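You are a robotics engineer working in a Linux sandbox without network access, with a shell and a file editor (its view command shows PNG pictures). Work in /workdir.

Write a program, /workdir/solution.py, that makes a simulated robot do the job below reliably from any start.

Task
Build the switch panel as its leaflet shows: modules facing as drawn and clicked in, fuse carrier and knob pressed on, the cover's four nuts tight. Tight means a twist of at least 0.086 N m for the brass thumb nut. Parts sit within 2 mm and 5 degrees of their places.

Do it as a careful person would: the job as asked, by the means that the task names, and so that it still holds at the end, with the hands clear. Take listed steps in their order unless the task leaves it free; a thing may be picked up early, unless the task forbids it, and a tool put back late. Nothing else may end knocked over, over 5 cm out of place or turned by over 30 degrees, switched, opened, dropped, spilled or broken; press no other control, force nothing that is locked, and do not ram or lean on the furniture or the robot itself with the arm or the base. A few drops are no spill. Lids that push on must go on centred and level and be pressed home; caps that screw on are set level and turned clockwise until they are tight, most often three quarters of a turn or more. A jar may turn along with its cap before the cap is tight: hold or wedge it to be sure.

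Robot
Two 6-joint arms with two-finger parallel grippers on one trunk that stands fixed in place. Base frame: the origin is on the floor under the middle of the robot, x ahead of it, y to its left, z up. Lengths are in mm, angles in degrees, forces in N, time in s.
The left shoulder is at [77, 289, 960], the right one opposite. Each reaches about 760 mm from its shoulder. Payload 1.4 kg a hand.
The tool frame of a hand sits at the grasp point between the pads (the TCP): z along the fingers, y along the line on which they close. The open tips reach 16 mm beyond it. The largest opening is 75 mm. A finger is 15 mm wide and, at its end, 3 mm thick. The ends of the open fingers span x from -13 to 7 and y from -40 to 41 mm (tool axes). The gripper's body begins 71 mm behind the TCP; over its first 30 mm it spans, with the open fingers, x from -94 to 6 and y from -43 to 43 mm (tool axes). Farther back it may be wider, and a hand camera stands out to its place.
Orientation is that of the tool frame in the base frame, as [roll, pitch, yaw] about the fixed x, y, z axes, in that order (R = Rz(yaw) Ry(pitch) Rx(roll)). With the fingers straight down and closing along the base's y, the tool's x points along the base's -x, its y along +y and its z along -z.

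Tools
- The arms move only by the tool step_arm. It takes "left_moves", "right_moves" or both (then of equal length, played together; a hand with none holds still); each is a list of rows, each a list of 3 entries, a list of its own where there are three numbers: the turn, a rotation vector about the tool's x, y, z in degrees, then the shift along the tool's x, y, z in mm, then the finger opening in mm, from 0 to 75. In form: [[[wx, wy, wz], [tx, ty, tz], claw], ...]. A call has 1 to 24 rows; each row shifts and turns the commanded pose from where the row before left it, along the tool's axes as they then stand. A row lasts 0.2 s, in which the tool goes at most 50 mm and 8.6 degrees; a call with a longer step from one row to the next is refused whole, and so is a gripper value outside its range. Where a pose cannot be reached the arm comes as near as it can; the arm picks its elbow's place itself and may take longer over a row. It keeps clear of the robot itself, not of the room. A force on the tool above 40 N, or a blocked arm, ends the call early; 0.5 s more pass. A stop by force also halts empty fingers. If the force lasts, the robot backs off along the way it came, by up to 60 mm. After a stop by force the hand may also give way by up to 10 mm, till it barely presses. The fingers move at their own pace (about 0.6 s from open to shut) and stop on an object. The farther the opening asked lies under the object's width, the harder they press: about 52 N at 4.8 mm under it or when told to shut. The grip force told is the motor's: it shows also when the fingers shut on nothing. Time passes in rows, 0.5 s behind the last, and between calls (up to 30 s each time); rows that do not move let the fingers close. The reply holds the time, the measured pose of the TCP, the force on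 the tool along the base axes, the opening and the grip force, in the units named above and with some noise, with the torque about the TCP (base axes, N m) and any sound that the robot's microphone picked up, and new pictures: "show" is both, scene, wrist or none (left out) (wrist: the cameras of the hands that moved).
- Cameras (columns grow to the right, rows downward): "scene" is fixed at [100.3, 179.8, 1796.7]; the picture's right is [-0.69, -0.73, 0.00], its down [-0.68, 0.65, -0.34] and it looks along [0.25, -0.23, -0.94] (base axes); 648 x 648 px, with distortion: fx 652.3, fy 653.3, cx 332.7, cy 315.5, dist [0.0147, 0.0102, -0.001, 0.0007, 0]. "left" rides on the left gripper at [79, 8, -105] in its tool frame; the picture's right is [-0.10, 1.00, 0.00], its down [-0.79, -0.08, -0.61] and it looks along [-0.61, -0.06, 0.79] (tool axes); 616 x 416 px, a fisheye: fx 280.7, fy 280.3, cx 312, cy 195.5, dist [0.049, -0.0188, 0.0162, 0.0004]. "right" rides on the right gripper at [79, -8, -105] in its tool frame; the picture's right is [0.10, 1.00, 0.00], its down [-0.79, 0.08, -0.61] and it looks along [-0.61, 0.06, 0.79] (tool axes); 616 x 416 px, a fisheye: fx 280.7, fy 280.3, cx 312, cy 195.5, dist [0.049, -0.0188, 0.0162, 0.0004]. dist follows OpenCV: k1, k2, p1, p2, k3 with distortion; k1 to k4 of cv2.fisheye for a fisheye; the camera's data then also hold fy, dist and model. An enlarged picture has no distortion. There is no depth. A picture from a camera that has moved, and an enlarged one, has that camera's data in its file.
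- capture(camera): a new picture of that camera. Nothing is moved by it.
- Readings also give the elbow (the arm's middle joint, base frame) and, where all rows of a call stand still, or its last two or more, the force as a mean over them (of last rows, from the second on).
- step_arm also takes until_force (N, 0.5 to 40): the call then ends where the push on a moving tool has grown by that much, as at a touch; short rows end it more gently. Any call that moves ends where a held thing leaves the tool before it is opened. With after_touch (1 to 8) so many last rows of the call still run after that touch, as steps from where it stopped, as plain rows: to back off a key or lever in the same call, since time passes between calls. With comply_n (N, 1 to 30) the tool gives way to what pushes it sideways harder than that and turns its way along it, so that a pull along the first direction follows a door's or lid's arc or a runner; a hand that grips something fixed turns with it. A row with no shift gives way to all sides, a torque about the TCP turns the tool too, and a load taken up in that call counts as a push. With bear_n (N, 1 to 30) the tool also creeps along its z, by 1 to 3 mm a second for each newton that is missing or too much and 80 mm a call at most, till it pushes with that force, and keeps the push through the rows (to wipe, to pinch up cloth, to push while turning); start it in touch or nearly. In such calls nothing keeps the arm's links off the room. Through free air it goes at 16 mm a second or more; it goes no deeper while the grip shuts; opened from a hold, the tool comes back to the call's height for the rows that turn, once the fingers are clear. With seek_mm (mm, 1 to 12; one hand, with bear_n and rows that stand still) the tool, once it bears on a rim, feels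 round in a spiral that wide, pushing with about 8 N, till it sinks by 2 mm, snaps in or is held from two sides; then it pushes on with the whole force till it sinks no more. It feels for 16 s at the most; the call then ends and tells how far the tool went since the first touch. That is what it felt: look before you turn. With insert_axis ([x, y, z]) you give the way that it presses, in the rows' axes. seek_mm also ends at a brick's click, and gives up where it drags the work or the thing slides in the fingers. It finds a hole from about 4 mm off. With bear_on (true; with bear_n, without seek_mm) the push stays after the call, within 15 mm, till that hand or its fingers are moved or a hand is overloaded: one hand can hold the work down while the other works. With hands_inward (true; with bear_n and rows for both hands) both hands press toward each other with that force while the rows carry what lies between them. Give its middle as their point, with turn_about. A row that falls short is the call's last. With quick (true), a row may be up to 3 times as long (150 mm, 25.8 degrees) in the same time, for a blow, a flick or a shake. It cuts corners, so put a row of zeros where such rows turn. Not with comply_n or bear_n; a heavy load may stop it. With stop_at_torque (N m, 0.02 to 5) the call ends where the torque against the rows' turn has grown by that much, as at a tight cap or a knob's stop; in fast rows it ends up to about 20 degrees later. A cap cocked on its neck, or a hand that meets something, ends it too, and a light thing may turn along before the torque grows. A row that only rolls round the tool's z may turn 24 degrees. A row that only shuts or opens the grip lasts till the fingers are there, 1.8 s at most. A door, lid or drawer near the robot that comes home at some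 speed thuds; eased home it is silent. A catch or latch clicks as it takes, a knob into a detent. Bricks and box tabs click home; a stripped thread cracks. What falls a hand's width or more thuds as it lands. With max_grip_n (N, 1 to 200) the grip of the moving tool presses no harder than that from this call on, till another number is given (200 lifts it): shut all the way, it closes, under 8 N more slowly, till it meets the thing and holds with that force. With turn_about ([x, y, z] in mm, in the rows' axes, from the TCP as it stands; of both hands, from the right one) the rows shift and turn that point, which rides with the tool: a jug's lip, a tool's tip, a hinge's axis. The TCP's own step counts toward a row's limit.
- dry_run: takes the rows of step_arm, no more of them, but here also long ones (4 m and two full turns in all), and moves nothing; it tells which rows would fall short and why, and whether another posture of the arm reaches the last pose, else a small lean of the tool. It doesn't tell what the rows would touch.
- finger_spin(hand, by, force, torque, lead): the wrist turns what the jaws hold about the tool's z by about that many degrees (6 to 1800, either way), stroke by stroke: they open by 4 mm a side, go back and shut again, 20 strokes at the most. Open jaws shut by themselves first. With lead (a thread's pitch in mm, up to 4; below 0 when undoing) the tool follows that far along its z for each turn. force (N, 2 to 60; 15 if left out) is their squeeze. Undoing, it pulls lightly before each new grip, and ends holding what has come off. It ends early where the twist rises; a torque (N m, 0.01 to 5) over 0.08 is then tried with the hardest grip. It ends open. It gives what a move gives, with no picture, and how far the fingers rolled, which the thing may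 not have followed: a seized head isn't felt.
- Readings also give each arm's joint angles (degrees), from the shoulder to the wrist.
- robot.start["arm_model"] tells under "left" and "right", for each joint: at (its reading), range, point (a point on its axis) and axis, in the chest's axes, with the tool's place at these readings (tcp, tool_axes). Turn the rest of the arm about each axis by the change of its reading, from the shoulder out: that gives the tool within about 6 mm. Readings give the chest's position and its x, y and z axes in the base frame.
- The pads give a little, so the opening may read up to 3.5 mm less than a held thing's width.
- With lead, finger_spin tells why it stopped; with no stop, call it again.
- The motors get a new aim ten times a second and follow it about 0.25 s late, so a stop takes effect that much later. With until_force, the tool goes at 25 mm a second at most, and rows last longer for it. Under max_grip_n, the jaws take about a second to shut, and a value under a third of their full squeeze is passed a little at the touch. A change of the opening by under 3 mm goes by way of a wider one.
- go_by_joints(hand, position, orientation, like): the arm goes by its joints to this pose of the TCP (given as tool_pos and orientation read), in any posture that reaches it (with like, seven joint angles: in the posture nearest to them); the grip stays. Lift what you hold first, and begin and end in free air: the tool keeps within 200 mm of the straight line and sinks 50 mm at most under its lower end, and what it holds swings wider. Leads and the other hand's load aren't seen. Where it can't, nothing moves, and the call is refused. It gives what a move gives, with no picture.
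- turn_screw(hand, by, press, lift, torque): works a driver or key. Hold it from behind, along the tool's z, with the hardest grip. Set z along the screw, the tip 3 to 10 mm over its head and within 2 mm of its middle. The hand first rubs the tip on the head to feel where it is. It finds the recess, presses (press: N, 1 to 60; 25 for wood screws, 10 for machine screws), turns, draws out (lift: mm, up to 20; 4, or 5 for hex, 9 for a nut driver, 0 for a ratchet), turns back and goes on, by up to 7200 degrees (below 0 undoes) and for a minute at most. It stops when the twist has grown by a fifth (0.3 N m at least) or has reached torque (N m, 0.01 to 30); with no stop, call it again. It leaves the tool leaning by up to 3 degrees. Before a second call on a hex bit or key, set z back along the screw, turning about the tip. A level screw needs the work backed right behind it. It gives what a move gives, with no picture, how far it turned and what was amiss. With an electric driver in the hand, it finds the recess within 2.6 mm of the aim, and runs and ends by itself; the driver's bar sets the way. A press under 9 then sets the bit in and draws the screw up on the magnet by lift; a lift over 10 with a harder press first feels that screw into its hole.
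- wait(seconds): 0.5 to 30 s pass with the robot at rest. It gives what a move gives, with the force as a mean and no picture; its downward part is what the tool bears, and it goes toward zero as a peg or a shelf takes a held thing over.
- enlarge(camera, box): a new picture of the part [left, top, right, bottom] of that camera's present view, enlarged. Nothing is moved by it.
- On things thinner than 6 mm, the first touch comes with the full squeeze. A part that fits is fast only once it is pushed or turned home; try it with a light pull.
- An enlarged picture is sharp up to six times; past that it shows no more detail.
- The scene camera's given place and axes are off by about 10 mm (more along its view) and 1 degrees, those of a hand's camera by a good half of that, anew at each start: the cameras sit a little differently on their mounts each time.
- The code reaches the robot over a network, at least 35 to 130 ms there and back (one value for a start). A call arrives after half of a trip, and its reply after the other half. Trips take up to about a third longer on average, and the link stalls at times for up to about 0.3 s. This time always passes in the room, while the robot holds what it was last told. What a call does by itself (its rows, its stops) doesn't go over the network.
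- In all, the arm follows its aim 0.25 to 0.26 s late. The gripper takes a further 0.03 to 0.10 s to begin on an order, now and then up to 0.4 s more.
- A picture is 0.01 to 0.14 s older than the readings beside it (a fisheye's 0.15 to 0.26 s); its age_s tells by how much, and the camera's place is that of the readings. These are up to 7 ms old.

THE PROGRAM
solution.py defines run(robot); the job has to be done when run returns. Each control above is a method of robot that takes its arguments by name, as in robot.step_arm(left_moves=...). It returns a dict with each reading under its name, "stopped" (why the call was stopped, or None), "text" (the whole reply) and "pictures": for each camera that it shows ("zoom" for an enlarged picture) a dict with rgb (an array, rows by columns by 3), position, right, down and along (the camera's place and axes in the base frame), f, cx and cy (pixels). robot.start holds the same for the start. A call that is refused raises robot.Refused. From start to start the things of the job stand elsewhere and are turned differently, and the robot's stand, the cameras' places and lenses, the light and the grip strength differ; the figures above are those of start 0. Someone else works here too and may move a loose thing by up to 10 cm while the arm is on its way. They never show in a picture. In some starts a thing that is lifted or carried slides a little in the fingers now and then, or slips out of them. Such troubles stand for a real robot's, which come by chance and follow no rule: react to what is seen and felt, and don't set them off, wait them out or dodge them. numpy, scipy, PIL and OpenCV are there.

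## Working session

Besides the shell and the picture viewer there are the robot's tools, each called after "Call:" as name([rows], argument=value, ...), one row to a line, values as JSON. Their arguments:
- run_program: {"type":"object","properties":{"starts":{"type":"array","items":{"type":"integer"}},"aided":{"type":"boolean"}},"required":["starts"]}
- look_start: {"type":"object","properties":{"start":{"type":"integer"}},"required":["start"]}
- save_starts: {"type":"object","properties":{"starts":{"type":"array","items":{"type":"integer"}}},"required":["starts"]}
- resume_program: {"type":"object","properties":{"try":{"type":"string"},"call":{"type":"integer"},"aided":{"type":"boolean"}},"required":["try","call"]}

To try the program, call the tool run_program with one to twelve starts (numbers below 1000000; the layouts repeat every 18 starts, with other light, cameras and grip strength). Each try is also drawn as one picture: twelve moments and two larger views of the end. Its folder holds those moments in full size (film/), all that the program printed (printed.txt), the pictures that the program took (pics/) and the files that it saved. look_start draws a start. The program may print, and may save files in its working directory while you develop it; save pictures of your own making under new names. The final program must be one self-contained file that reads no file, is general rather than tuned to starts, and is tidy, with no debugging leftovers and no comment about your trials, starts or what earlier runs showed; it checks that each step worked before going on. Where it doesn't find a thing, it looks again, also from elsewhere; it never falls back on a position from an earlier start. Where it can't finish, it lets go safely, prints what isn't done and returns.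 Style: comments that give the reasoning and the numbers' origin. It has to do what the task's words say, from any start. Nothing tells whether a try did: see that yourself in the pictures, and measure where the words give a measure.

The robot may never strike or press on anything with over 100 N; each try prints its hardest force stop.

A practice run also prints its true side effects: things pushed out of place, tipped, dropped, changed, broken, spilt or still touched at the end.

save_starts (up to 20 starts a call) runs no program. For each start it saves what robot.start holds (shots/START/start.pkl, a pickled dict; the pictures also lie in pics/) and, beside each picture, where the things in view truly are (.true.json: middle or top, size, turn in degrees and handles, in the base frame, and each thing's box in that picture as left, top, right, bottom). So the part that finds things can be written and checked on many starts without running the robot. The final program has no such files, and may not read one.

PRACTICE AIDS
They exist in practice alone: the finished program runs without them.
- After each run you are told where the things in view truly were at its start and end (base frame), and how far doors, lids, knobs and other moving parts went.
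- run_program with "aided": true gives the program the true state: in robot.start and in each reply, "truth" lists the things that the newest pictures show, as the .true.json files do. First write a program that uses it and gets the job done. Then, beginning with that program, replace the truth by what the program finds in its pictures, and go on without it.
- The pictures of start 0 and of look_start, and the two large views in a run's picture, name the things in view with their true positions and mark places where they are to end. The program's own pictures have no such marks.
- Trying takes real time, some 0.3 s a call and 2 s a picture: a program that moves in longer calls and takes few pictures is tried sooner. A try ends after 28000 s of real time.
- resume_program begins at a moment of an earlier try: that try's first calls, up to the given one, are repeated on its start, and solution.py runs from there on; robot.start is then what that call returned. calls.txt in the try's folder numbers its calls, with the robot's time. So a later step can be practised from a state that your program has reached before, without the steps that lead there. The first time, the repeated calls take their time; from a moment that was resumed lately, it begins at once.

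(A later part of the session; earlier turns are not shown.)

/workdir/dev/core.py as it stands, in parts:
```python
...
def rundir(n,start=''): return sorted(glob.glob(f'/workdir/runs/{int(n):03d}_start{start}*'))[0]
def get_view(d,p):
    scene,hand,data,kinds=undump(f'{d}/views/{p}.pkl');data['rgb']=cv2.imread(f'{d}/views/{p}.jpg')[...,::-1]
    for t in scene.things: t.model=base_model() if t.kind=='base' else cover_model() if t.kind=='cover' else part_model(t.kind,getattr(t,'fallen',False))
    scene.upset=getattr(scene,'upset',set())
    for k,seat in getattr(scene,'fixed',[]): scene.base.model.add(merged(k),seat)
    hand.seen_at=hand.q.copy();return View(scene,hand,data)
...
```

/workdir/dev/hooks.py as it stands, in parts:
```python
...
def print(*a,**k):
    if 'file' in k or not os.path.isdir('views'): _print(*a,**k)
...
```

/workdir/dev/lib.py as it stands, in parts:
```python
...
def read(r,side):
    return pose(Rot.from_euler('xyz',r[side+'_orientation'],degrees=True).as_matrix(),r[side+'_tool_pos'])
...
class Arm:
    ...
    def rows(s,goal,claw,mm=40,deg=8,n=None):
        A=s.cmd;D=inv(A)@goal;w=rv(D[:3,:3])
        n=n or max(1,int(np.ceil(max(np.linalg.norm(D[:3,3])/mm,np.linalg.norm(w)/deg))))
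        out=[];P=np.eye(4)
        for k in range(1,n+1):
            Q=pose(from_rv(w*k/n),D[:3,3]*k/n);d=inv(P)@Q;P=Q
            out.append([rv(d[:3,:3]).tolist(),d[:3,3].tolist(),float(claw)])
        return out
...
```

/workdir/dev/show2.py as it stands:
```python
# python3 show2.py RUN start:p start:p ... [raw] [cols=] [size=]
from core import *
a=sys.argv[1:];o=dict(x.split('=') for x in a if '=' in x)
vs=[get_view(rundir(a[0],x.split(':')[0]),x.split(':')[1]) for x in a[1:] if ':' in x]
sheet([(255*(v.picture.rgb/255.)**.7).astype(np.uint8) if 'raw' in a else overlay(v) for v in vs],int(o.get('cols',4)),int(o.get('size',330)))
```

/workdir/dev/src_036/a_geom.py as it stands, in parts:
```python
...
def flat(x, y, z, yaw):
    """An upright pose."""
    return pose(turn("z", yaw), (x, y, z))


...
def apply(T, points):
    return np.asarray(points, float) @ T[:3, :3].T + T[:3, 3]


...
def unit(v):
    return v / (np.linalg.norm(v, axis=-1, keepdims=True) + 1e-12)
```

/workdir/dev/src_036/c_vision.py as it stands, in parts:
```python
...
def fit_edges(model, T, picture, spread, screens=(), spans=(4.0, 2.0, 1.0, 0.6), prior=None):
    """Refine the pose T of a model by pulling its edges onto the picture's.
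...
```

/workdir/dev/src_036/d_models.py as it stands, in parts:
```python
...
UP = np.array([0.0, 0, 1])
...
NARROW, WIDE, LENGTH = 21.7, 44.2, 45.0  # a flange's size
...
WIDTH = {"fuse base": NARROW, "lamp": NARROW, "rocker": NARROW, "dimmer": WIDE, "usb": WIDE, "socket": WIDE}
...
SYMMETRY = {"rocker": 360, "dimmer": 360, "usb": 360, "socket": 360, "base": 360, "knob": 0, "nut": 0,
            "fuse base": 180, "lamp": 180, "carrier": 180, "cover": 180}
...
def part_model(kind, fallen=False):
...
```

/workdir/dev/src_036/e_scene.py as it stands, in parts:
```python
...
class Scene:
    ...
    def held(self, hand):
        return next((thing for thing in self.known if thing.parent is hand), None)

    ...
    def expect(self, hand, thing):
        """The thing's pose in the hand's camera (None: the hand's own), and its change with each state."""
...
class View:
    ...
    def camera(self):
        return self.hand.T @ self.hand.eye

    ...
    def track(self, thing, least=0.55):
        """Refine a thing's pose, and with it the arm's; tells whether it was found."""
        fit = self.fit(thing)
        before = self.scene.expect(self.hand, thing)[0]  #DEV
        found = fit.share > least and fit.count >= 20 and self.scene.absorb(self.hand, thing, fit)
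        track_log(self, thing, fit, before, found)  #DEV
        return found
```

```bash
cd /workdir/dev; cat rg; ./rg 037_67 38 66 200 | head -60; echo; ./rg 037_62 118 150 200 | head -50
```

```text
#!/bin/bash
# rg RUN_START from to [width] [regex]: log lines between picture numbers
./sm $1 "${5:-.}" ${4:-170} | awk -v a=$2 -v b=$3 '{split($3,x,"p"); if (x[2]>=a && x[2]<=b) print}' | cut -d' ' -f2-
c126 p38 align [-0.83 0.86 0.25] [0.26 0.2 0.36] short [-0.88 -0.54 -0.52]
c128 p38 shut 43.9 57.7 [-0.88 1.36 -1.01]
c131 p39 held [0.83 -0.1 0.82 -0.21 1.1 0.17]
c145 p42 PLAN fuse base left 0.8 lean 10 10 [245. 191.] 
c157 p44 align [0.89 1.38 1.76] [0.13 0.24 0.36] short [0.96 0.59 1. ]
c159 p44 shut 43.8 58.2 [0.66 -0.29 0.2 ]
c162 p45 held [-1.22 -0.16 -0.39 -0.1 0.64 -0.61]
c171 p47 align [1.93 0.04 1.6 ] [0.28 -0.26 0.3 ] short [-0.21 -0.33 1.09]
c174 p48 align [-0.5 0.72 -0.17] [-0.09 -0.09 0.16] short [-0.63 0.38 -0.62]
c177 p49 offset [0.28 -0.6 14.96 -0.69 -0.66 0.56] short [0.06 -0.54 6.37] [0.5 0.3 3.8] T [0.4 0.3] yaw -180 tilt 2 foot 41.0
c177 p49 sunk 0.0
c181 p50 offset [0.2 -0.67 14.47 -0.37 -1.05 0.82] short [-1.67 1.14 -3.71] [0.2 -0.5 -1.8] T [0.4 0.3] yaw -180 tilt 2 foot 41.0
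c185 p51 align [2.25 -0.93 2.1 ] [-0.13 -0.49 0.01] short [0.63 0.24 1.7 ]
c191 p52 offset [0.49 -0.49 0.79 -0.27 0.21 0.21] short [-3.15 0.25 -4. ] [0.5 0.3 -1.9] T [0.4 0.3] yaw -180 tilt 0 foot 28.0
c194 p53 align [1.4 -0.96 1.65] [-0.62 -0.18 -0.03] short [0.57 -0.15 1.01]
c200 p54 offset [0.52 -0.42 0.79 -0.14 0. 0.2 ] short [-3.91 0.61 -3.31] [0.4 -0.6 -2.1] T [0.4 0.3] yaw -180 tilt 0 foot 28.0
c200 p54 STEP fuse base True 313
c200 p54 PLAN lamp right 0.5 lean 15 15 [333. -419.] 
c210 p56 align [0.5 -0.23 -1.34] [0.17 -0.13 -0.31] short [-0.03 0.13 -1.69]
c212 p56 shut 43.9 57.6 [0.8 -0.34 0.27]
c215 p57 held [0.38 -0.07 -0.23 -0.29 -0.2 0.24]
c224 p59 align [1.26 -1.1 -1.51] [-1.36 -0.32 -0.28] short [-0.09 0.6 -2.13]
c228 p60 align [-0.05 0.13 1.49] [0.07 -0.16 0.24] short [-0.12 0.53 1.15]
c231 p61 offset [-0.91 -0.2 13.99 -0.38 1.78 -0.29] short [-0.63 0.7 5.77] [0.8 0.3 3. ] T [-0.1 -0.1] yaw 179 tilt 1 foot 42.0
c231 p61 sunk 0.0
c235 p62 offset [-0.9 -0.25 14.51 -5.03 0.96 -0.34] short [-2.74 -2.79 -8.29] [-0.1 0.7 -1.8] T [-0.1 -2.1] yaw 179 tilt 5 foot 40.0
c240 p63 TROUBLE the lamp is not where it should be ['fit', 'press', 'align', 'sight']
c250 p65 offset [0.21 -5.42 12.89 -27.37 -0.08 0.11] short [-3.49 -3.86 -0.77] [-3.7 1.6 -0.5] T [-0.1 -2.1] yaw -180 tilt 28 foot 30.0

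c469 p118 align [0.08 0.94 0.97] [-0.1 0.28 -0.18] short [-0.36 0.1 0.5 ]
c471 p118 shut 20.5 52.9 [-1.83 0.11 -1.24]
c474 p119 held [0.25 1.26 1.15 0.12 -0.46 -0.09]
c483 p121 align [-2.3 0.44 -4.35] [-0.13 0.82 -0.33] short [-1.75 1.17 -4.4 ]
c488 p122 align [-2.38 0.78 -5.87] [-0.01 0.56 0.19] short [-2.3 0.72 -5.95]
c493 p123 align [0.31 0.8 2.21] [-0.38 -0.13 -0.11] short [0.16 0.94 1.54]
c496 p124 offset [0.44 0.91 12.25 0.92 -0.01 -0. ] short [0.01 -0.5 3.63] [1.8 -0.1 1.9] T [0.4 0.1] yaw 0 tilt 0 foot 40.0
c496 p124 sunk 0.0
c500 p125 offset [0.59 0.81 1.18 0.45 -0.36 0.21] short [-2.96 1.17 -10.8 ] [0.1 -0.8 -1.6] T [0.4 0.1] yaw 0 tilt 0 foot 29.0
c505 p126 align [0. 0.01 2.62] [0.07 -0.36 -0.15] short [-0.55 -0.51 -0.25]
c511 p127 offset [0.21 0.16 0.15 0.23 -0.3 0.57] short [-2.55 -0.22 -8.33] [2.3 0. -2. ] T [0.4 0.1] yaw 0 tilt 0 foot 28.0
c511 p127 STEP rocker True 760
c511 p127 PLAN rocker right 4.6 lean 40 40 [546. -314.] 
c521 p129 align [0.49 -0.28 0.49] [0.01 0.19 -0.4 ] short [0.77 -0.84 -0.24]
c523 p129 shut 20.2 52.8 [0.02 0.27 0.15]
c526 p130 held [-0.29 0.07 0.57 0.4 0.63 0.24]
c536 p132 align [-0.18 -3.05 -10.79] [-0.82 1.44 -0.34] short [-1.93 -0.98 -11.91]
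c541 p133 align [-0.41 -1.18 1.93] [0.04 0.14 -0.21] short [-1.1 -1.37 1.23]
c545 p134 align [0.67 -0.43 -1.6 ] [-0.06 0.16 0.15] short [0.34 -0.2 -1.16]
c548 p135 offset [-0.39 -0.51 13.62 0.13 0.11 0.04] short [-0.35 0.31 4.82] [0.1 -1.2 0.3] T [-22.1 0.1] yaw 0 tilt 0 foot 28.0
c548 p135 sunk 0.0
c552 p136 offset [-0.25 -0.35 1.51 0.23 0.33 -0.73] short [0.81 1.08 3.81] [-1.1 -2.5 -0.5] T [-0. -0.1] yaw -1 tilt 0 foot 29.0
c556 p137 align [1.69 1.19 1.53] [0.17 -0.08 0.04] short [1.24 1.55 0.62]
c558 p137 STOPPED step_arm stopped in row 6 (right hand): the arm was blocked (hand on something outside); the commanded pose is now the measured one
c562 p138 offset [-0.11 0.32 -0.01 0.04 0.03 -0.6 ] short [-4.45 -3.73 -12.82] [-0.1 -0.8 -2. ] T [-0. -0.1] yaw -1 tilt 0 foot 28.0
c562 p138 STEP rocker True 842
c562 p138 PLAN rocker right 0.5 lean 20 20 [566. -257.] [395. 100.]
c572 p140 align [-1. 1.25 3.49] [-0.22 -0.21 0.17] short [-1.17 0.9 1.89]
c575 p141 align [-0.8 -0.33 0.58] [0.12 0.04 -0.06] short [-0.66 -0.08 0.33]
c577 p141 shut 43.7 53.4 [0.31 0.14 0.02]
c580 p142 held [-0.12 0.04 -0.11 -0.02 -0.17 0.2 ]
c592 p145 PLAN rocker left 2.6 lean 30 30 [395. 98.] 
c602 p147 align [1.84 -0.16 0.33] [-0.45 -0.02 0.59] short [0.66 -1.41 -0.7 ]
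c604 p147 shut 44.0 52.6 [0.58 0.45 0.42]
c607 p148 held [-2.99 0.09 -2.23 0.04 2.03 -0.2 ]
c617 p150 align [2.66 3.04 -7.59] [-5.33 5.01 -0.61] short [-0.08 0.13 -0.66]
```

```bash
cd /workdir/dev; cat st.py | head -30; for s in 60 61 62 63 64 65 66 67 68 69 70 71; do ./sm 037_$s "offset|PLAN" 150 | awk -v s=$s '/PLAN/{k=$5" "$6} /offset/{gsub(/\[/," ");gsub(/\]/," "); if ($7>16.5 && k!~/nut/) print s,k,$0}' | cut -c1-175; done
```

```text
import re,glob,sys,collections,numpy as np
run=sys.argv[1];rows=collections.defaultdict(list)
for d in sorted(glob.glob(f'/workdir/runs/{run}_start*')):
    L=open(d+'/log.txt').read().split('\n');kind=None;tries=[]
    for i,l in enumerate(L):
        if ' PLAN ' in l: kind=re.search(r'PLAN (.*?) (left|right)',l).group(1);tries=[];lean=re.search(r'lean \d+ (\d+)',l).group(1)
        if ' sunk ' in l:
            o=np.array(re.search(r'offset \[(.*?)\]',L[i-1]).group(1).split(),float);tries.append(o)
        if ' STEP ' in l or 'does not go in' in l:
            n=sum(1 for m in L[max(j for j in range(i) if ' sunk ' in L[j])+1:i] if ' offset ' in m)
            if tries: rows[kind].append((d[-2:],len(tries),tries[-1],n,lean,'STEP' in l))
            tries=[]
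for k,r in rows.items():
    print(k,len(r),'tries',dict(sorted(collections.Counter(x[1] for x in r).items())),'looks after',dict(sorted(collections.Counter(x[3] for x in r).items())))
    print('   z',np.sort([x[2][2] for x in r if x[5]]).round().astype(int).tolist(),' lat',np.sort([np.abs(x[2][:2]).max() for x in r if x[5]])[-5:].round(1))
    print('   many',[(x[0],x[1],x[4]) for x in r if x[1]>2+(k=='nut')])
60 rocker right 796 c422 p106 offset  -1.27 3.99 19.56 2.08 -0.26 -1.63  short  2.27 2.51 10.85   1.6 -0.6 6.   T  -1.3 3.   yaw -1 tilt 2 foot 47.0
60 rocker right 928 c514 p127 offset  -1.42 2.91 19.83 0.75 0.52 -0.34  short  2.47 1.38 10.97   2.8 -0.3 6.9  T  -1.8 2.   yaw 1 tilt 1 foot 48.0
60 rocker right 940 c522 p129 offset  -1.09 3.03 19.89 0.71 0.13 -0.17  short  2.54 1.42 10.9    -0.6 -0.3 6.   T  -1.8 3.   yaw 1 tilt 1 foot 48.0
61 dimmer right 1225 c736 p179 offset  -1.52 4.16 20.01 0.97 0.31 -0.22  short  3.61 1.46 11.23   -0.8 -1. 2.6  T  -1.2 3.3  yaw -1 tilt 1 foot 47.0
61 dimmer right 1239 c743 p181 offset  -2.02 4.17 20. 1.05 0.29 0.14  short  3.54 1.38 11.51   0. -0.8 4.   T  -2.2 3.3  yaw 0 tilt 1 foot 47.0
61 dimmer right 1263 c756 p184 offset  -2.14 2.18 20.12 0.55 0.31 -0.06  short  1.81 0.73 11.73   0.6 -0.8 4.9  T  -2.2 2.3  yaw 0 tilt 0 foot 48.0
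61 dimmer right 1284 c769 p187 offset  0.11 4.56 20. 1.18 0.5 -0.16  short  3.62 1.17 11.2    -0.8 0.2 2.9  T  0.8 4.3  yaw 0 tilt 1 foot 47.0
61 dimmer right 1304 c783 p190 offset  -1.77 5.35 20.02 0.83 0.27 -0.21  short  3.16 1.62 11.48   0.5 -1.1 3.3  T  -1.2 5.3  yaw -1 tilt 1 foot 47.0
61 usb left 1487 c926 p222 TROUBLE the usb is not where it should be  'fit', 'press', 'offset', 'sight' 
63 carrier left 3243 c1873 p360 TROUBLE the carrier is not where it should be  'fit', 'set_in', 'offset', 'sight' 
66 rocker right 1419 c963 p330 offset  0.04 -1.3 19.69 0.59 0.17 0.51  short  -1.25 0.41 10.56   2.5 2.2 8.5  T  0.3 -2.   yaw 0 tilt 1 foot 47.0
68 socket right 1425 c842 p207 offset  0.34 -1.94 19.72 -0.26 0.16 0.42  short  -1.88 -0.41 10.09   3.3 1.1 7.4  T  1. -1.9  yaw 0 tilt 0 foot 48.0
69 rocker right 1038 c629 p153 offset  -0.98 1.05 17.79 0.3 0.44 0.04  short  0.57 1.48 8.22   -0.6 -0.1 2.   T  -22.7 -0.   yaw 0 tilt 0 foot 28.0
70 dimmer right 919 c542 p133 offset  0.58 -1.95 19.59 -0.8 -0.45 -0.43  short  -1.2 0.28 10.79   1.9 1.1 8.2  T  0.3 -2.4  yaw -1 tilt 1 foot 47.0
71 rocker right 610 c327 p85 offset  -0.57 0.88 17.53 0.85 0.08 -0.7   short  -0.23 0.82 8.41   -2.7 -2.6 2.1  T  -0.3 1.   yaw -1 tilt 1 foot 45.0
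71 carrier right 3275 c1925 p353 TROUBLE the carrier is not where it should be  'fit', 'set_in', 'offset', 'sight' 
```

```bash
cd /workdir/dev; for s in 60 61 62 63 64 65 66 67 68 69 70 71; do ./sm 037_$s "TROUBLE" 150 | sed "s/^/$s /"; done; cat core.py | head -60
```

```text
60 689 c358 p92 TROUBLE the fingers did not close on the rocker ['fit', 'fetch', 'pick', 'shut']
60 2109 c1274 p257 TROUBLE the nut is not where it should be ['fit', 'fetch', 'pick', 'sight']
61 452 c222 p63 TROUBLE the fuse base is not where it should be ['fit', 'fetch', 'pick', 'reach', 'sight']
61 1306 c784 p190 TROUBLE the dimmer does not go in ['fit', 'set_in']
61 1358 c823 p198 TROUBLE the right arm fell short ['fit', 'set_in', 'travel', 'go', 'follow']
61 1487 c926 p222 TROUBLE the usb is not where it should be ['fit', 'press', 'offset', 'sight']
62 774 c423 p108 TROUBLE the fingers did not close on the rocker ['fit', 'fetch', 'pick', 'shut']
62 1149 c675 p164 TROUBLE the left hand does not come to rest where it should ['fit', 'press', 'align']
62 2558 c1210 p346 TROUBLE the fingers did not close on the rocker ['fit', 'fetch', 'pick', 'shut']
62 4678 c1958 p601 TROUBLE not found: rocker ['fit', 'fetch', 'at_hand', 'search']
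63 849 c460 p125 TROUBLE the rocker is not where it should be ['fit', 'fetch', 'pick', 'reach', 'sight']
63 1844 c1092 p251 TROUBLE the nut is not where it should be ['fit', 'fetch', 'pick', 'reach', 'align', 'sight']
63 2225 c1321 p281 TROUBLE the nut is not where it should be ['fit', 'fetch', 'pick', 'reach', 'align', 'sight']
63 3243 c1873 p360 TROUBLE the carrier is not where it should be ['fit', 'set_in', 'offset', 'sight']
64 420 c166 p50 TROUBLE the fuse base is not where it should be ['fit', 'fetch', 'pick', 'reach', 'align', 'sight']
66 1597 c1093 p359 TROUBLE the rocker is not where it should be ['fit', 'fetch', 'pick', 'sight']
66 2045 c1469 p447 TROUBLE the left arm was stopped: stopped in row 5 (left hand): the held thing left the tool; the commanded pose is now the measured o
66 3087 c2058 p535 TROUBLE the left hand does not come to rest where it should ['fit', 'set_in', 'bring', 'align']
66 4502 c3157 p894 TROUBLE not found: nut ['fit', 'fetch', 'at_hand', 'search']
67 516 c240 p63 TROUBLE the lamp is not where it should be ['fit', 'press', 'align', 'sight']
67 2133 c838 p266 TROUBLE not found: lamp ['fit', 'fetch', 'at_hand', 'search']
68 567 c289 p81 TROUBLE the lamp is not where it should be ['fit', 'fetch', 'pick', 'reach', 'align', 'sight']
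68 1609 c976 p239 TROUBLE the cover does not go in ['fit', 'set_in']
68 1653 c1012 p246 TROUBLE the left arm was stopped: stopped in row 8 (left hand): the held thing left the tool; the commanded pose is now the measured o
70 465 c227 p60 TROUBLE the lamp is not where it should be ['fit', 'fetch', 'pick', 'reach', 'align', 'sight']
70 866 c505 p124 TROUBLE the right arm was stopped: stopped in row 8 (right hand): the held thing left the tool; the commanded pose is now the measured o
70 1928 c1193 p238 TROUBLE the right arm fell short ['fit', 'fetch', 'pick', 'reach', 'travel', 'park', 'go', 'follow']
71 1254 c724 p173 TROUBLE the right hand does not come to rest where it should ['fit', 'set_in', 'bring', 'align']
71 3275 c1925 p353 TROUBLE the carrier is not where it should be ['fit', 'set_in', 'offset', 'sight']
import glob,pickle,sys,time,json
from PIL import Image
for _f in sorted(glob.glob('/workdir/dev/src/*.py'))+['/workdir/dev/hooks.py']: exec(compile(open(_f).read(),_f,'exec'))
def log(*a): print(*a)
def track_log(*a): pass
View.__init__=_init
def rundir(n,start=''): return sorted(glob.glob(f'/workdir/runs/{int(n):03d}_start{start}*'))[0]
def get_view(d,p):
    scene,hand,data,kinds=undump(f'{d}/views/{p}.pkl');data['rgb']=cv2.imread(f'{d}/views/{p}.jpg')[...,::-1]
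    for t in scene.things: t.model=base_model() if t.kind=='base' else cover_model() if t.kind=='cover' else part_model(t.kind,getattr(t,'fallen',False))
    scene.upset=getattr(scene,'upset',set())
    for k,seat in getattr(scene,'fixed',[]): scene.base.model.add(merged(k),seat)
    hand.seen_at=hand.q.copy();return View(scene,hand,data)
def overlay(v,things=None):
    im=(255*(v.picture.rgb/255.)**.7).astype(np.uint8)
    for t in [None]+list(v.scene.known if things is None else things):
        T=v.scene.expect(v.hand,t)[0];m=v.fingers if t is None else t.model
        P=visible_edges(m,T,v.picture,() if t is None else v.screens(t))[0]
        for u in v.picture.project(apply(T,P)): cv2.circle(im,(int(u[0]*8),int(u[1]*8)),6,(255,0,255) if t is None or t.kind=='base' else (0,255,0),-1,cv2.LINE_AA,3)
    return im
def sheet(ims,cols=3,size=420):
    ims=[cv2.resize(i,(int(i.shape[1]*size/i.shape[0]),size),interpolation=cv2.INTER_AREA) for i in ims];w=max(i.shape[1] for i in ims)
    ims=[np.pad(i,((0,0),(0,w-i.shape[1]),(0,0))) for i in ims];ims+=[ims[0]*0]*(-len(ims)%cols)
    Image.fromarray(np.vstack([np.hstack(ims[i:i+cols]) for i in range(0,len(ims),cols)])).save('/workdir/dev/v/a.png')
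def draw_boxes(v,im,boxes,clip):
    for T,h in boxes:
        c=np.array(list(itertools.product((-1,1),repeat=3)))*h
        for a in c:
            for e in c:
                if (a!=e).sum()==1:
                    P=apply(T,np.linspace(a,e,500));P=P[(P[:,2]>739)&(P[:,0]<clip)];X=apply(inv(v.camera),P);X=X[X[:,2]>0]
                    for u in v.picture.project(X):
                        if 0<=u[0]<im.shape[1] and 0<=u[1]<im.shape[0]: im[int(u[1]),int(u[0])]=(255,255,0)
    return im

def next_view(v,d,p):
    """the view p seen with the scene as it stands after v"""
    w=get_view(d,p);h=v.scene.hands[w.scene.hands.index(w.hand)];h.q,h.sense,h.width=w.hand.q,w.hand.sense,w.hand.width
    w.scene,w.hand=v.scene,h;v.scene.arrive(h);return w
def tr(v,t,least=.55):
    f=v.fit(t);b=v.scene.expect(v.hand,t)[0];sd=np.sqrt(np.diag(v.scene.doubt(v.scene.expect(v.hand,t)[1])));ok=f.share>least and v.scene.absorb(v.hand,t,f)
    print(t.kind,ok,round(f.share,2),f.count,'chi',round(getattr(f,'chi',-1),1),twist(inv(b)@f.T),'sd',sd);return f
```

```bash
cd /workdir/dev; grep -E "^p(358|359|360) " ../runs/037_start63/track.txt | cut -c1-120; grep -E "^p(351|352|353) " ../runs/037_start71/track.txt | cut -c1-120; for s in 60 61 62 63 64 65 68 69 70 71; do grep carrier ../runs/037_start$s/track.txt | tail -6 | awk '{printf "%s/%s ", $5, $6}'; echo; done; python3 show2.py 037 63:360 71:353 69:330 && echo ok
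```

```text
p358 left zoom base 1 0.9 250 chi 2.0 [ 0.5  -0.9  -0.04 -0.46 -0.18 -0.15]
p358 left zoom carrier 1 1.0 31 chi 0.4 [ 0.01 -0.54  0.5  -0.23 -0.61 -0.21]
p359 left zoom base 1 0.89 257 chi 0.9 [-0.65  0.47 -0.27 -0.13  0.06 -0.05]
p359 left zoom carrier 1 0.97 37 chi 0.1 [ 0.02  0.24 -0.14  0.14  0.07 -0.02]
p360 left zoom base 1 0.93 252 chi 1.0 [ 0.97 -0.57  0.11 -0.11 -0.26 -0.08]
p360 left zoom carrier 0 1.0 19 chi -1 [-0.03  0.03  0.18 -0.94 -0.12  0.46]
p360 left zoom carrier 0 1.0 19 chi -1 [ 0.01  0.27  0.07 -1.01 -0.23  0.58]
p351 right zoom base 1 0.8 193 chi 2.0 [-0.63 -0.19  0.52  0.08  0.13 -0.32]
p351 right zoom carrier 1 1.0 73 chi 23.7 [ 1.08  0.25  0.92  1.25  1.57 -2.1 ]
p352 right zoom base 1 0.88 229 chi 1.1 [-1.03  0.18  0.82 -0.02  0.07  0.24]
p352 right zoom carrier 1 0.74 54 chi 1.7 [ 0.29  0.07  0.38  0.28  0.41 -0.61]
p353 right zoom base 1 0.88 223 chi 0.6 [ 0.12 -0.92  0.16 -0.26 -0.11 -0.  ]
p353 right zoom carrier 0 0.39 12 chi -1 [0.3  0.24 0.01 0.8  0.36 0.35]
p353 right zoom carrier 0 0.54 25 chi -1 [ 0.01  0.38  4.83  1.27  2.28 -0.7 ]
1/0.74 1/1.0 1/1.0 1/1.0 1/1.0 1/1.0 
1/0.88 1/0.92 1/0.89 1/0.94 1/0.96 1/0.95 
1/0.99 1/0.98 1/1.0 1/0.95 1/0.97 1/1.0 
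1/0.99 1/1.0 1/1.0 1/0.99 1/1.0 1/1.0 
1/0.95 1/1.0 1/1.0 1/1.0 1/1.0 1/1.0 
1/0.75 1/0.75 1/1.0 1/1.0 1/1.0 1/1.0 
1/0.99 1/1.0 1/1.0 1/1.0 1/1.0 1/1.0 
1/0.83 1/1.0 1/0.62 1/1.0 1/1.0 1/1.0 
1/1.0 1/1.0 1/1.0 1/1.0 1/1.0 1/1.0 
1/0.98 1/0.98 1/1.0 1/1.0 1/1.0 1/1.0 
ok
```

View /workdir/dev/v/a.png

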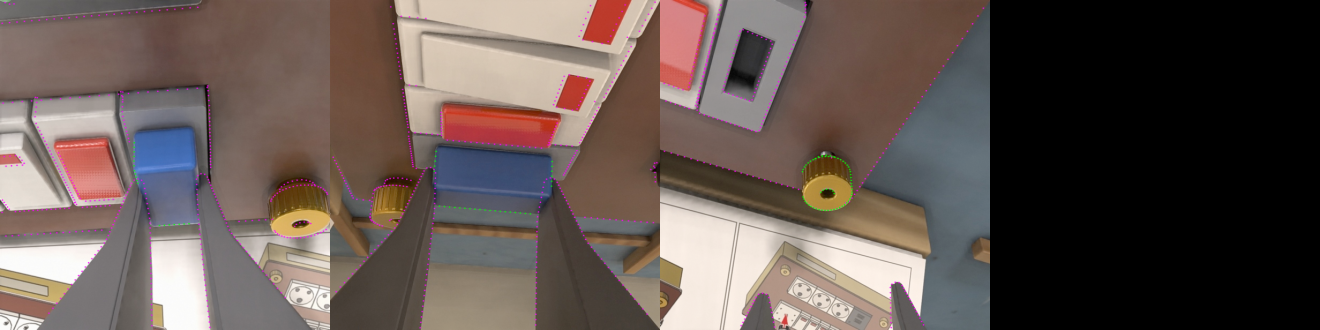

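```bash
cd /workdir/dev; cat > marks_test.py <<'E'
exec(open('core.py').read())
import re
def scores(v,thing):
    T,screens=v.scene.expect(v.hand,thing)[0],v.screens(thing)
    out={}
    for kind in WIDTH:
        if WIDTH[kind]==WIDTH[thing.kind]:
            for yaw in range(0,SYMMETRY[kind],90 if WIDTH[kind]==WIDE else 180):
                f=fit_edges(part_model(kind),T@flat(0,0,0,yaw),v.picture,(1,1,1,1,1,1.5),screens,(1.5,0.9,0.6))
                out[kind,yaw]=f.details
    return out
for s in sys.argv[2:]:
    d=rundir(sys.argv[1],s);rows=[]
    for l in open(d+'/track.txt'):
        m=re.match(r'p(\d+) \w+ zoom (fuse base|lamp|rocker|dimmer|usb|socket) 1 ([\d.]+)',l)
        if not m: continue
        v=get_view(d,m.group(1))
        c=[t for t in v.scene.known if t.kind==m.group(2) and t.parent is None and not t.fallen]
        if v.scene.held(v.hand) or not c: continue
        t=min(c,key=lambda t:np.linalg.norm(t.T[:3,3]-v.hand.T[:3,3]))
        if np.linalg.norm(t.T[:3,3]-v.hand.T[:3,3])>110 or not v.track(t): continue
        sc=scores(v,t);own=sc.pop((t.kind,0));k=max(sc,key=sc.get)
        slant=np.degrees(np.arccos(unit(v.camera[:3,3]-apply(t.T,UP*30))[2]))
        rows.append((own-sc[k],f"p{m.group(1)} {t.kind} own {own:.2f} rival {k} {sc[k]:.2f} slant {slant:.0f}"))
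    print(s,len(rows));[print('  ',r[1]) for r in sorted(rows)[:6]]
E
(python3 marks_test.py 37 61 60 62 63 64 65 > m1.txt 2>&1 &) ; timeout 550 python3 marks_test.py 37 66 67 68 69 70 71; sleep 20; cat m1.txt
```

```text
66 45
   p286 fuse base own 0.60 rival ('rocker', 0) 0.08 slant 45
   p358 rocker own 0.84 rival ('fuse base', 0) 0.28 slant 81
   p312 rocker own 0.96 rival ('rocker', 180) 0.36 slant 59
   p392 usb own 0.94 rival ('usb', 270) 0.34 slant 32
   p406 socket own 0.98 rival ('socket', 90) 0.36 slant 37
   p407 socket own 0.98 rival ('socket', 90) 0.36 slant 37
67 7
   p44 fuse base own 0.79 rival ('lamp', 0) 0.21 slant 41
   p55 lamp own 0.97 rival ('fuse base', 0) 0.36 slant 37
   p56 lamp own 0.97 rival ('fuse base', 0) 0.36 slant 47
   p42 fuse base own 0.85 rival ('rocker', 0) 0.08 slant 82
   p38 fuse base own 0.87 rival ('rocker', 0) 0.08 slant 80
   p37 fuse base own 0.94 rival ('rocker', 0) 0.08 slant 70
68 42
   p91 lamp own 0.79 rival ('rocker', 180) 0.52 slant 24
   p87 lamp own 0.97 rival ('rocker', 0) 0.48 slant 27
   p182 usb own 0.84 rival ('usb', 270) 0.35 slant 61
   p191 socket own 0.98 rival ('socket', 90) 0.36 slant 59
   p192 socket own 0.98 rival ('socket', 90) 0.36 slant 61
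   p181 usb own 0.99 rival ('usb', 90) 0.35 slant 50
69 47
   p138 rocker own 0.67 rival ('fuse base', 0) 0.67 slant 82
   p139 rocker own 0.67 rival ('fuse base', 0) 0.67 slant 83
   p140 rocker own 0.67 rival ('fuse base', 0) 0.67 slant 85
   p141 rocker own 0.67 rival ('fuse base', 0) 0.67 slant 85
   p73 lamp own 0.63 rival ('fuse base', 0) 0.36 slant 51
   p78 lamp own 0.53 rival ('rocker', 0) 0.16 slant 58
70 26
   p47 fuse base own 0.64 rival ('lamp', 0) 0.50 slant 59
   p69 lamp own 0.95 rival ('rocker', 0) 0.48 slant 29
   p65 lamp own 0.79 rival ('fuse base', 0) 0.30 slant 31
   p46 fuse base own 0.64 rival ('lamp', 0) 0.11 slant 49
   p71 lamp own 0.97 rival ('rocker', 180) 0.36 slant 42
   p150 socket own 0.98 rival ('socket', 270) 0.36 slant 31
71 35
   p111 rocker own 0.96 rival ('rocker', 180) 0.67 slant 79
   p115 rocker own 0.96 rival ('rocker', 180) 0.67 slant 81
   p128 rocker own 0.96 rival ('rocker', 180) 0.40 slant 64
   p207 socket own 0.96 rival ('socket', 270) 0.36 slant 43
   p180 socket own 0.98 rival ('socket', 90) 0.36 slant 48
   p155 usb own 0.99 rival ('usb', 90) 0.35 slant 28
61 59
   p215 usb own 0.30 rival ('usb', 180) 0.99 slant 35
   p216 usb own 0.35 rival ('usb', 180) 0.99 slant 44
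   p85 lamp own 0.74 rival ('rocker', 180) 0.44 slant 32
   p156 rocker own 0.67 rival ('fuse base', 0) 0.32 slant 77
   p58 fuse base own 0.60 rival ('rocker', 0) 0.16 slant 58
   p67 fuse base own 0.57 rival ('rocker', 0) 0.08 slant 52
60 32
   p46 fuse base own 0.96 rival ('rocker', 180) 0.40 slant 58
   p57 lamp own 0.97 rival ('rocker', 180) 0.40 slant 43
   p45 fuse base own 0.98 rival ('rocker', 180) 0.36 slant 48
   p179 socket own 0.98 rival ('socket', 90) 0.36 slant 22
   p180 socket own 0.98 rival ('socket', 270) 0.36 slant 30
   p181 socket own 0.98 rival ('socket', 270) 0.36 slant 30
62 26
   p82 lamp own 0.97 rival ('rocker', 180) 0.64 slant 43
   p108 rocker own 0.96 rival ('rocker', 180) 0.52 slant 60
   p107 rocker own 0.96 rival ('rocker', 180) 0.48 slant 60
   p86 lamp own 0.97 rival ('rocker', 180) 0.48 slant 43
   p66 fuse base own 0.98 rival ('rocker', 180) 0.48 slant 61
   p128 rocker own 0.96 rival ('rocker', 180) 0.40 slant 61
63 25
   p92 lamp own 0.97 rival ('fuse base', 0) 0.55 slant 46
   p169 usb own 0.93 rival ('usb', 270) 0.37 slant 42
   p91 lamp own 0.97 rival ('rocker', 180) 0.40 slant 36
   p80 fuse base own 0.96 rival ('rocker', 180) 0.36 slant 60
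   p180 socket own 0.98 rival ('socket', 270) 0.36 slant 41
   p204 socket own 0.98 rival ('socket', 90) 0.36 slant 63
64 41
   p146 rocker own 0.76 rival ('rocker', 180) 0.67 slant 83
   p141 rocker own 0.96 rival ('rocker', 180) 0.67 slant 77
   p142 rocker own 0.96 rival ('fuse base', 0) 0.67 slant 85
   p73 lamp own 0.98 rival ('rocker', 180) 0.56 slant 25
   p60 fuse base own 0.74 rival ('rocker', 180) 0.32 slant 41
   p79 lamp own 0.98 rival ('rocker', 180) 0.40 slant 38
65 22
   p67 lamp own 0.98 rival ('rocker', 180) 0.52 slant 46
   p115 rocker own 0.96 rival ('rocker', 180) 0.40 slant 64
   p159 socket own 0.98 rival ('socket', 270) 0.36 slant 41
   p169 socket own 0.98 rival ('socket', 270) 0.36 slant 37
   p178 socket own 0.98 rival ('socket', 270) 0.36 slant 41
   p179 socket own 0.98 rival ('socket', 90) 0.36 slant 50
```

```bash
cd /workdir/dev; cat ed.py; diff -rq src src_036 | head; ls
```

```text
def sub(f,a,b,n=1):
    s=open(f).read();assert a in s,(f,a);open(f,'w').write(s.replace(a,b) if n==0 else s.replace(a,b,n))
def between(f,a,b,new):
    s=open(f).read();i=s.index(a);j=s.index(b,i) if b else len(s);open(f,'w').write(s[:i]+new+s[j:])
Files src/h_look.py and src_036/h_look.py differ
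Files src/i_handle.py and src_036/i_handle.py differ
__pycache__
blk.py
build.py
cal13.pkl
cal13b.pkl
cal13c.pkl
core.py
dump.py
e1.py
e2.py
e3.py
e4.py
e5.py
e6.py
ed.py
ex.py
hooks.py
ident_test.py
kin.py
lg
lib.py
m1.txt
marks_test.py
meas.py
models0.py
mont.py
off.py
plan_route.py
plan_test.py
refine.py
rg
right_test.py
shape.py
sheet.py
show.py
show2.py
sm
src
src_033
src_034
src_036
st.py
t.py
t1.py
t10.py
t11.py
t2.py
t3.py
t4.py
t5.py
t6.py
t7.py
t8.py
t9.py
t_blob.py
tab.py
tests
v
```

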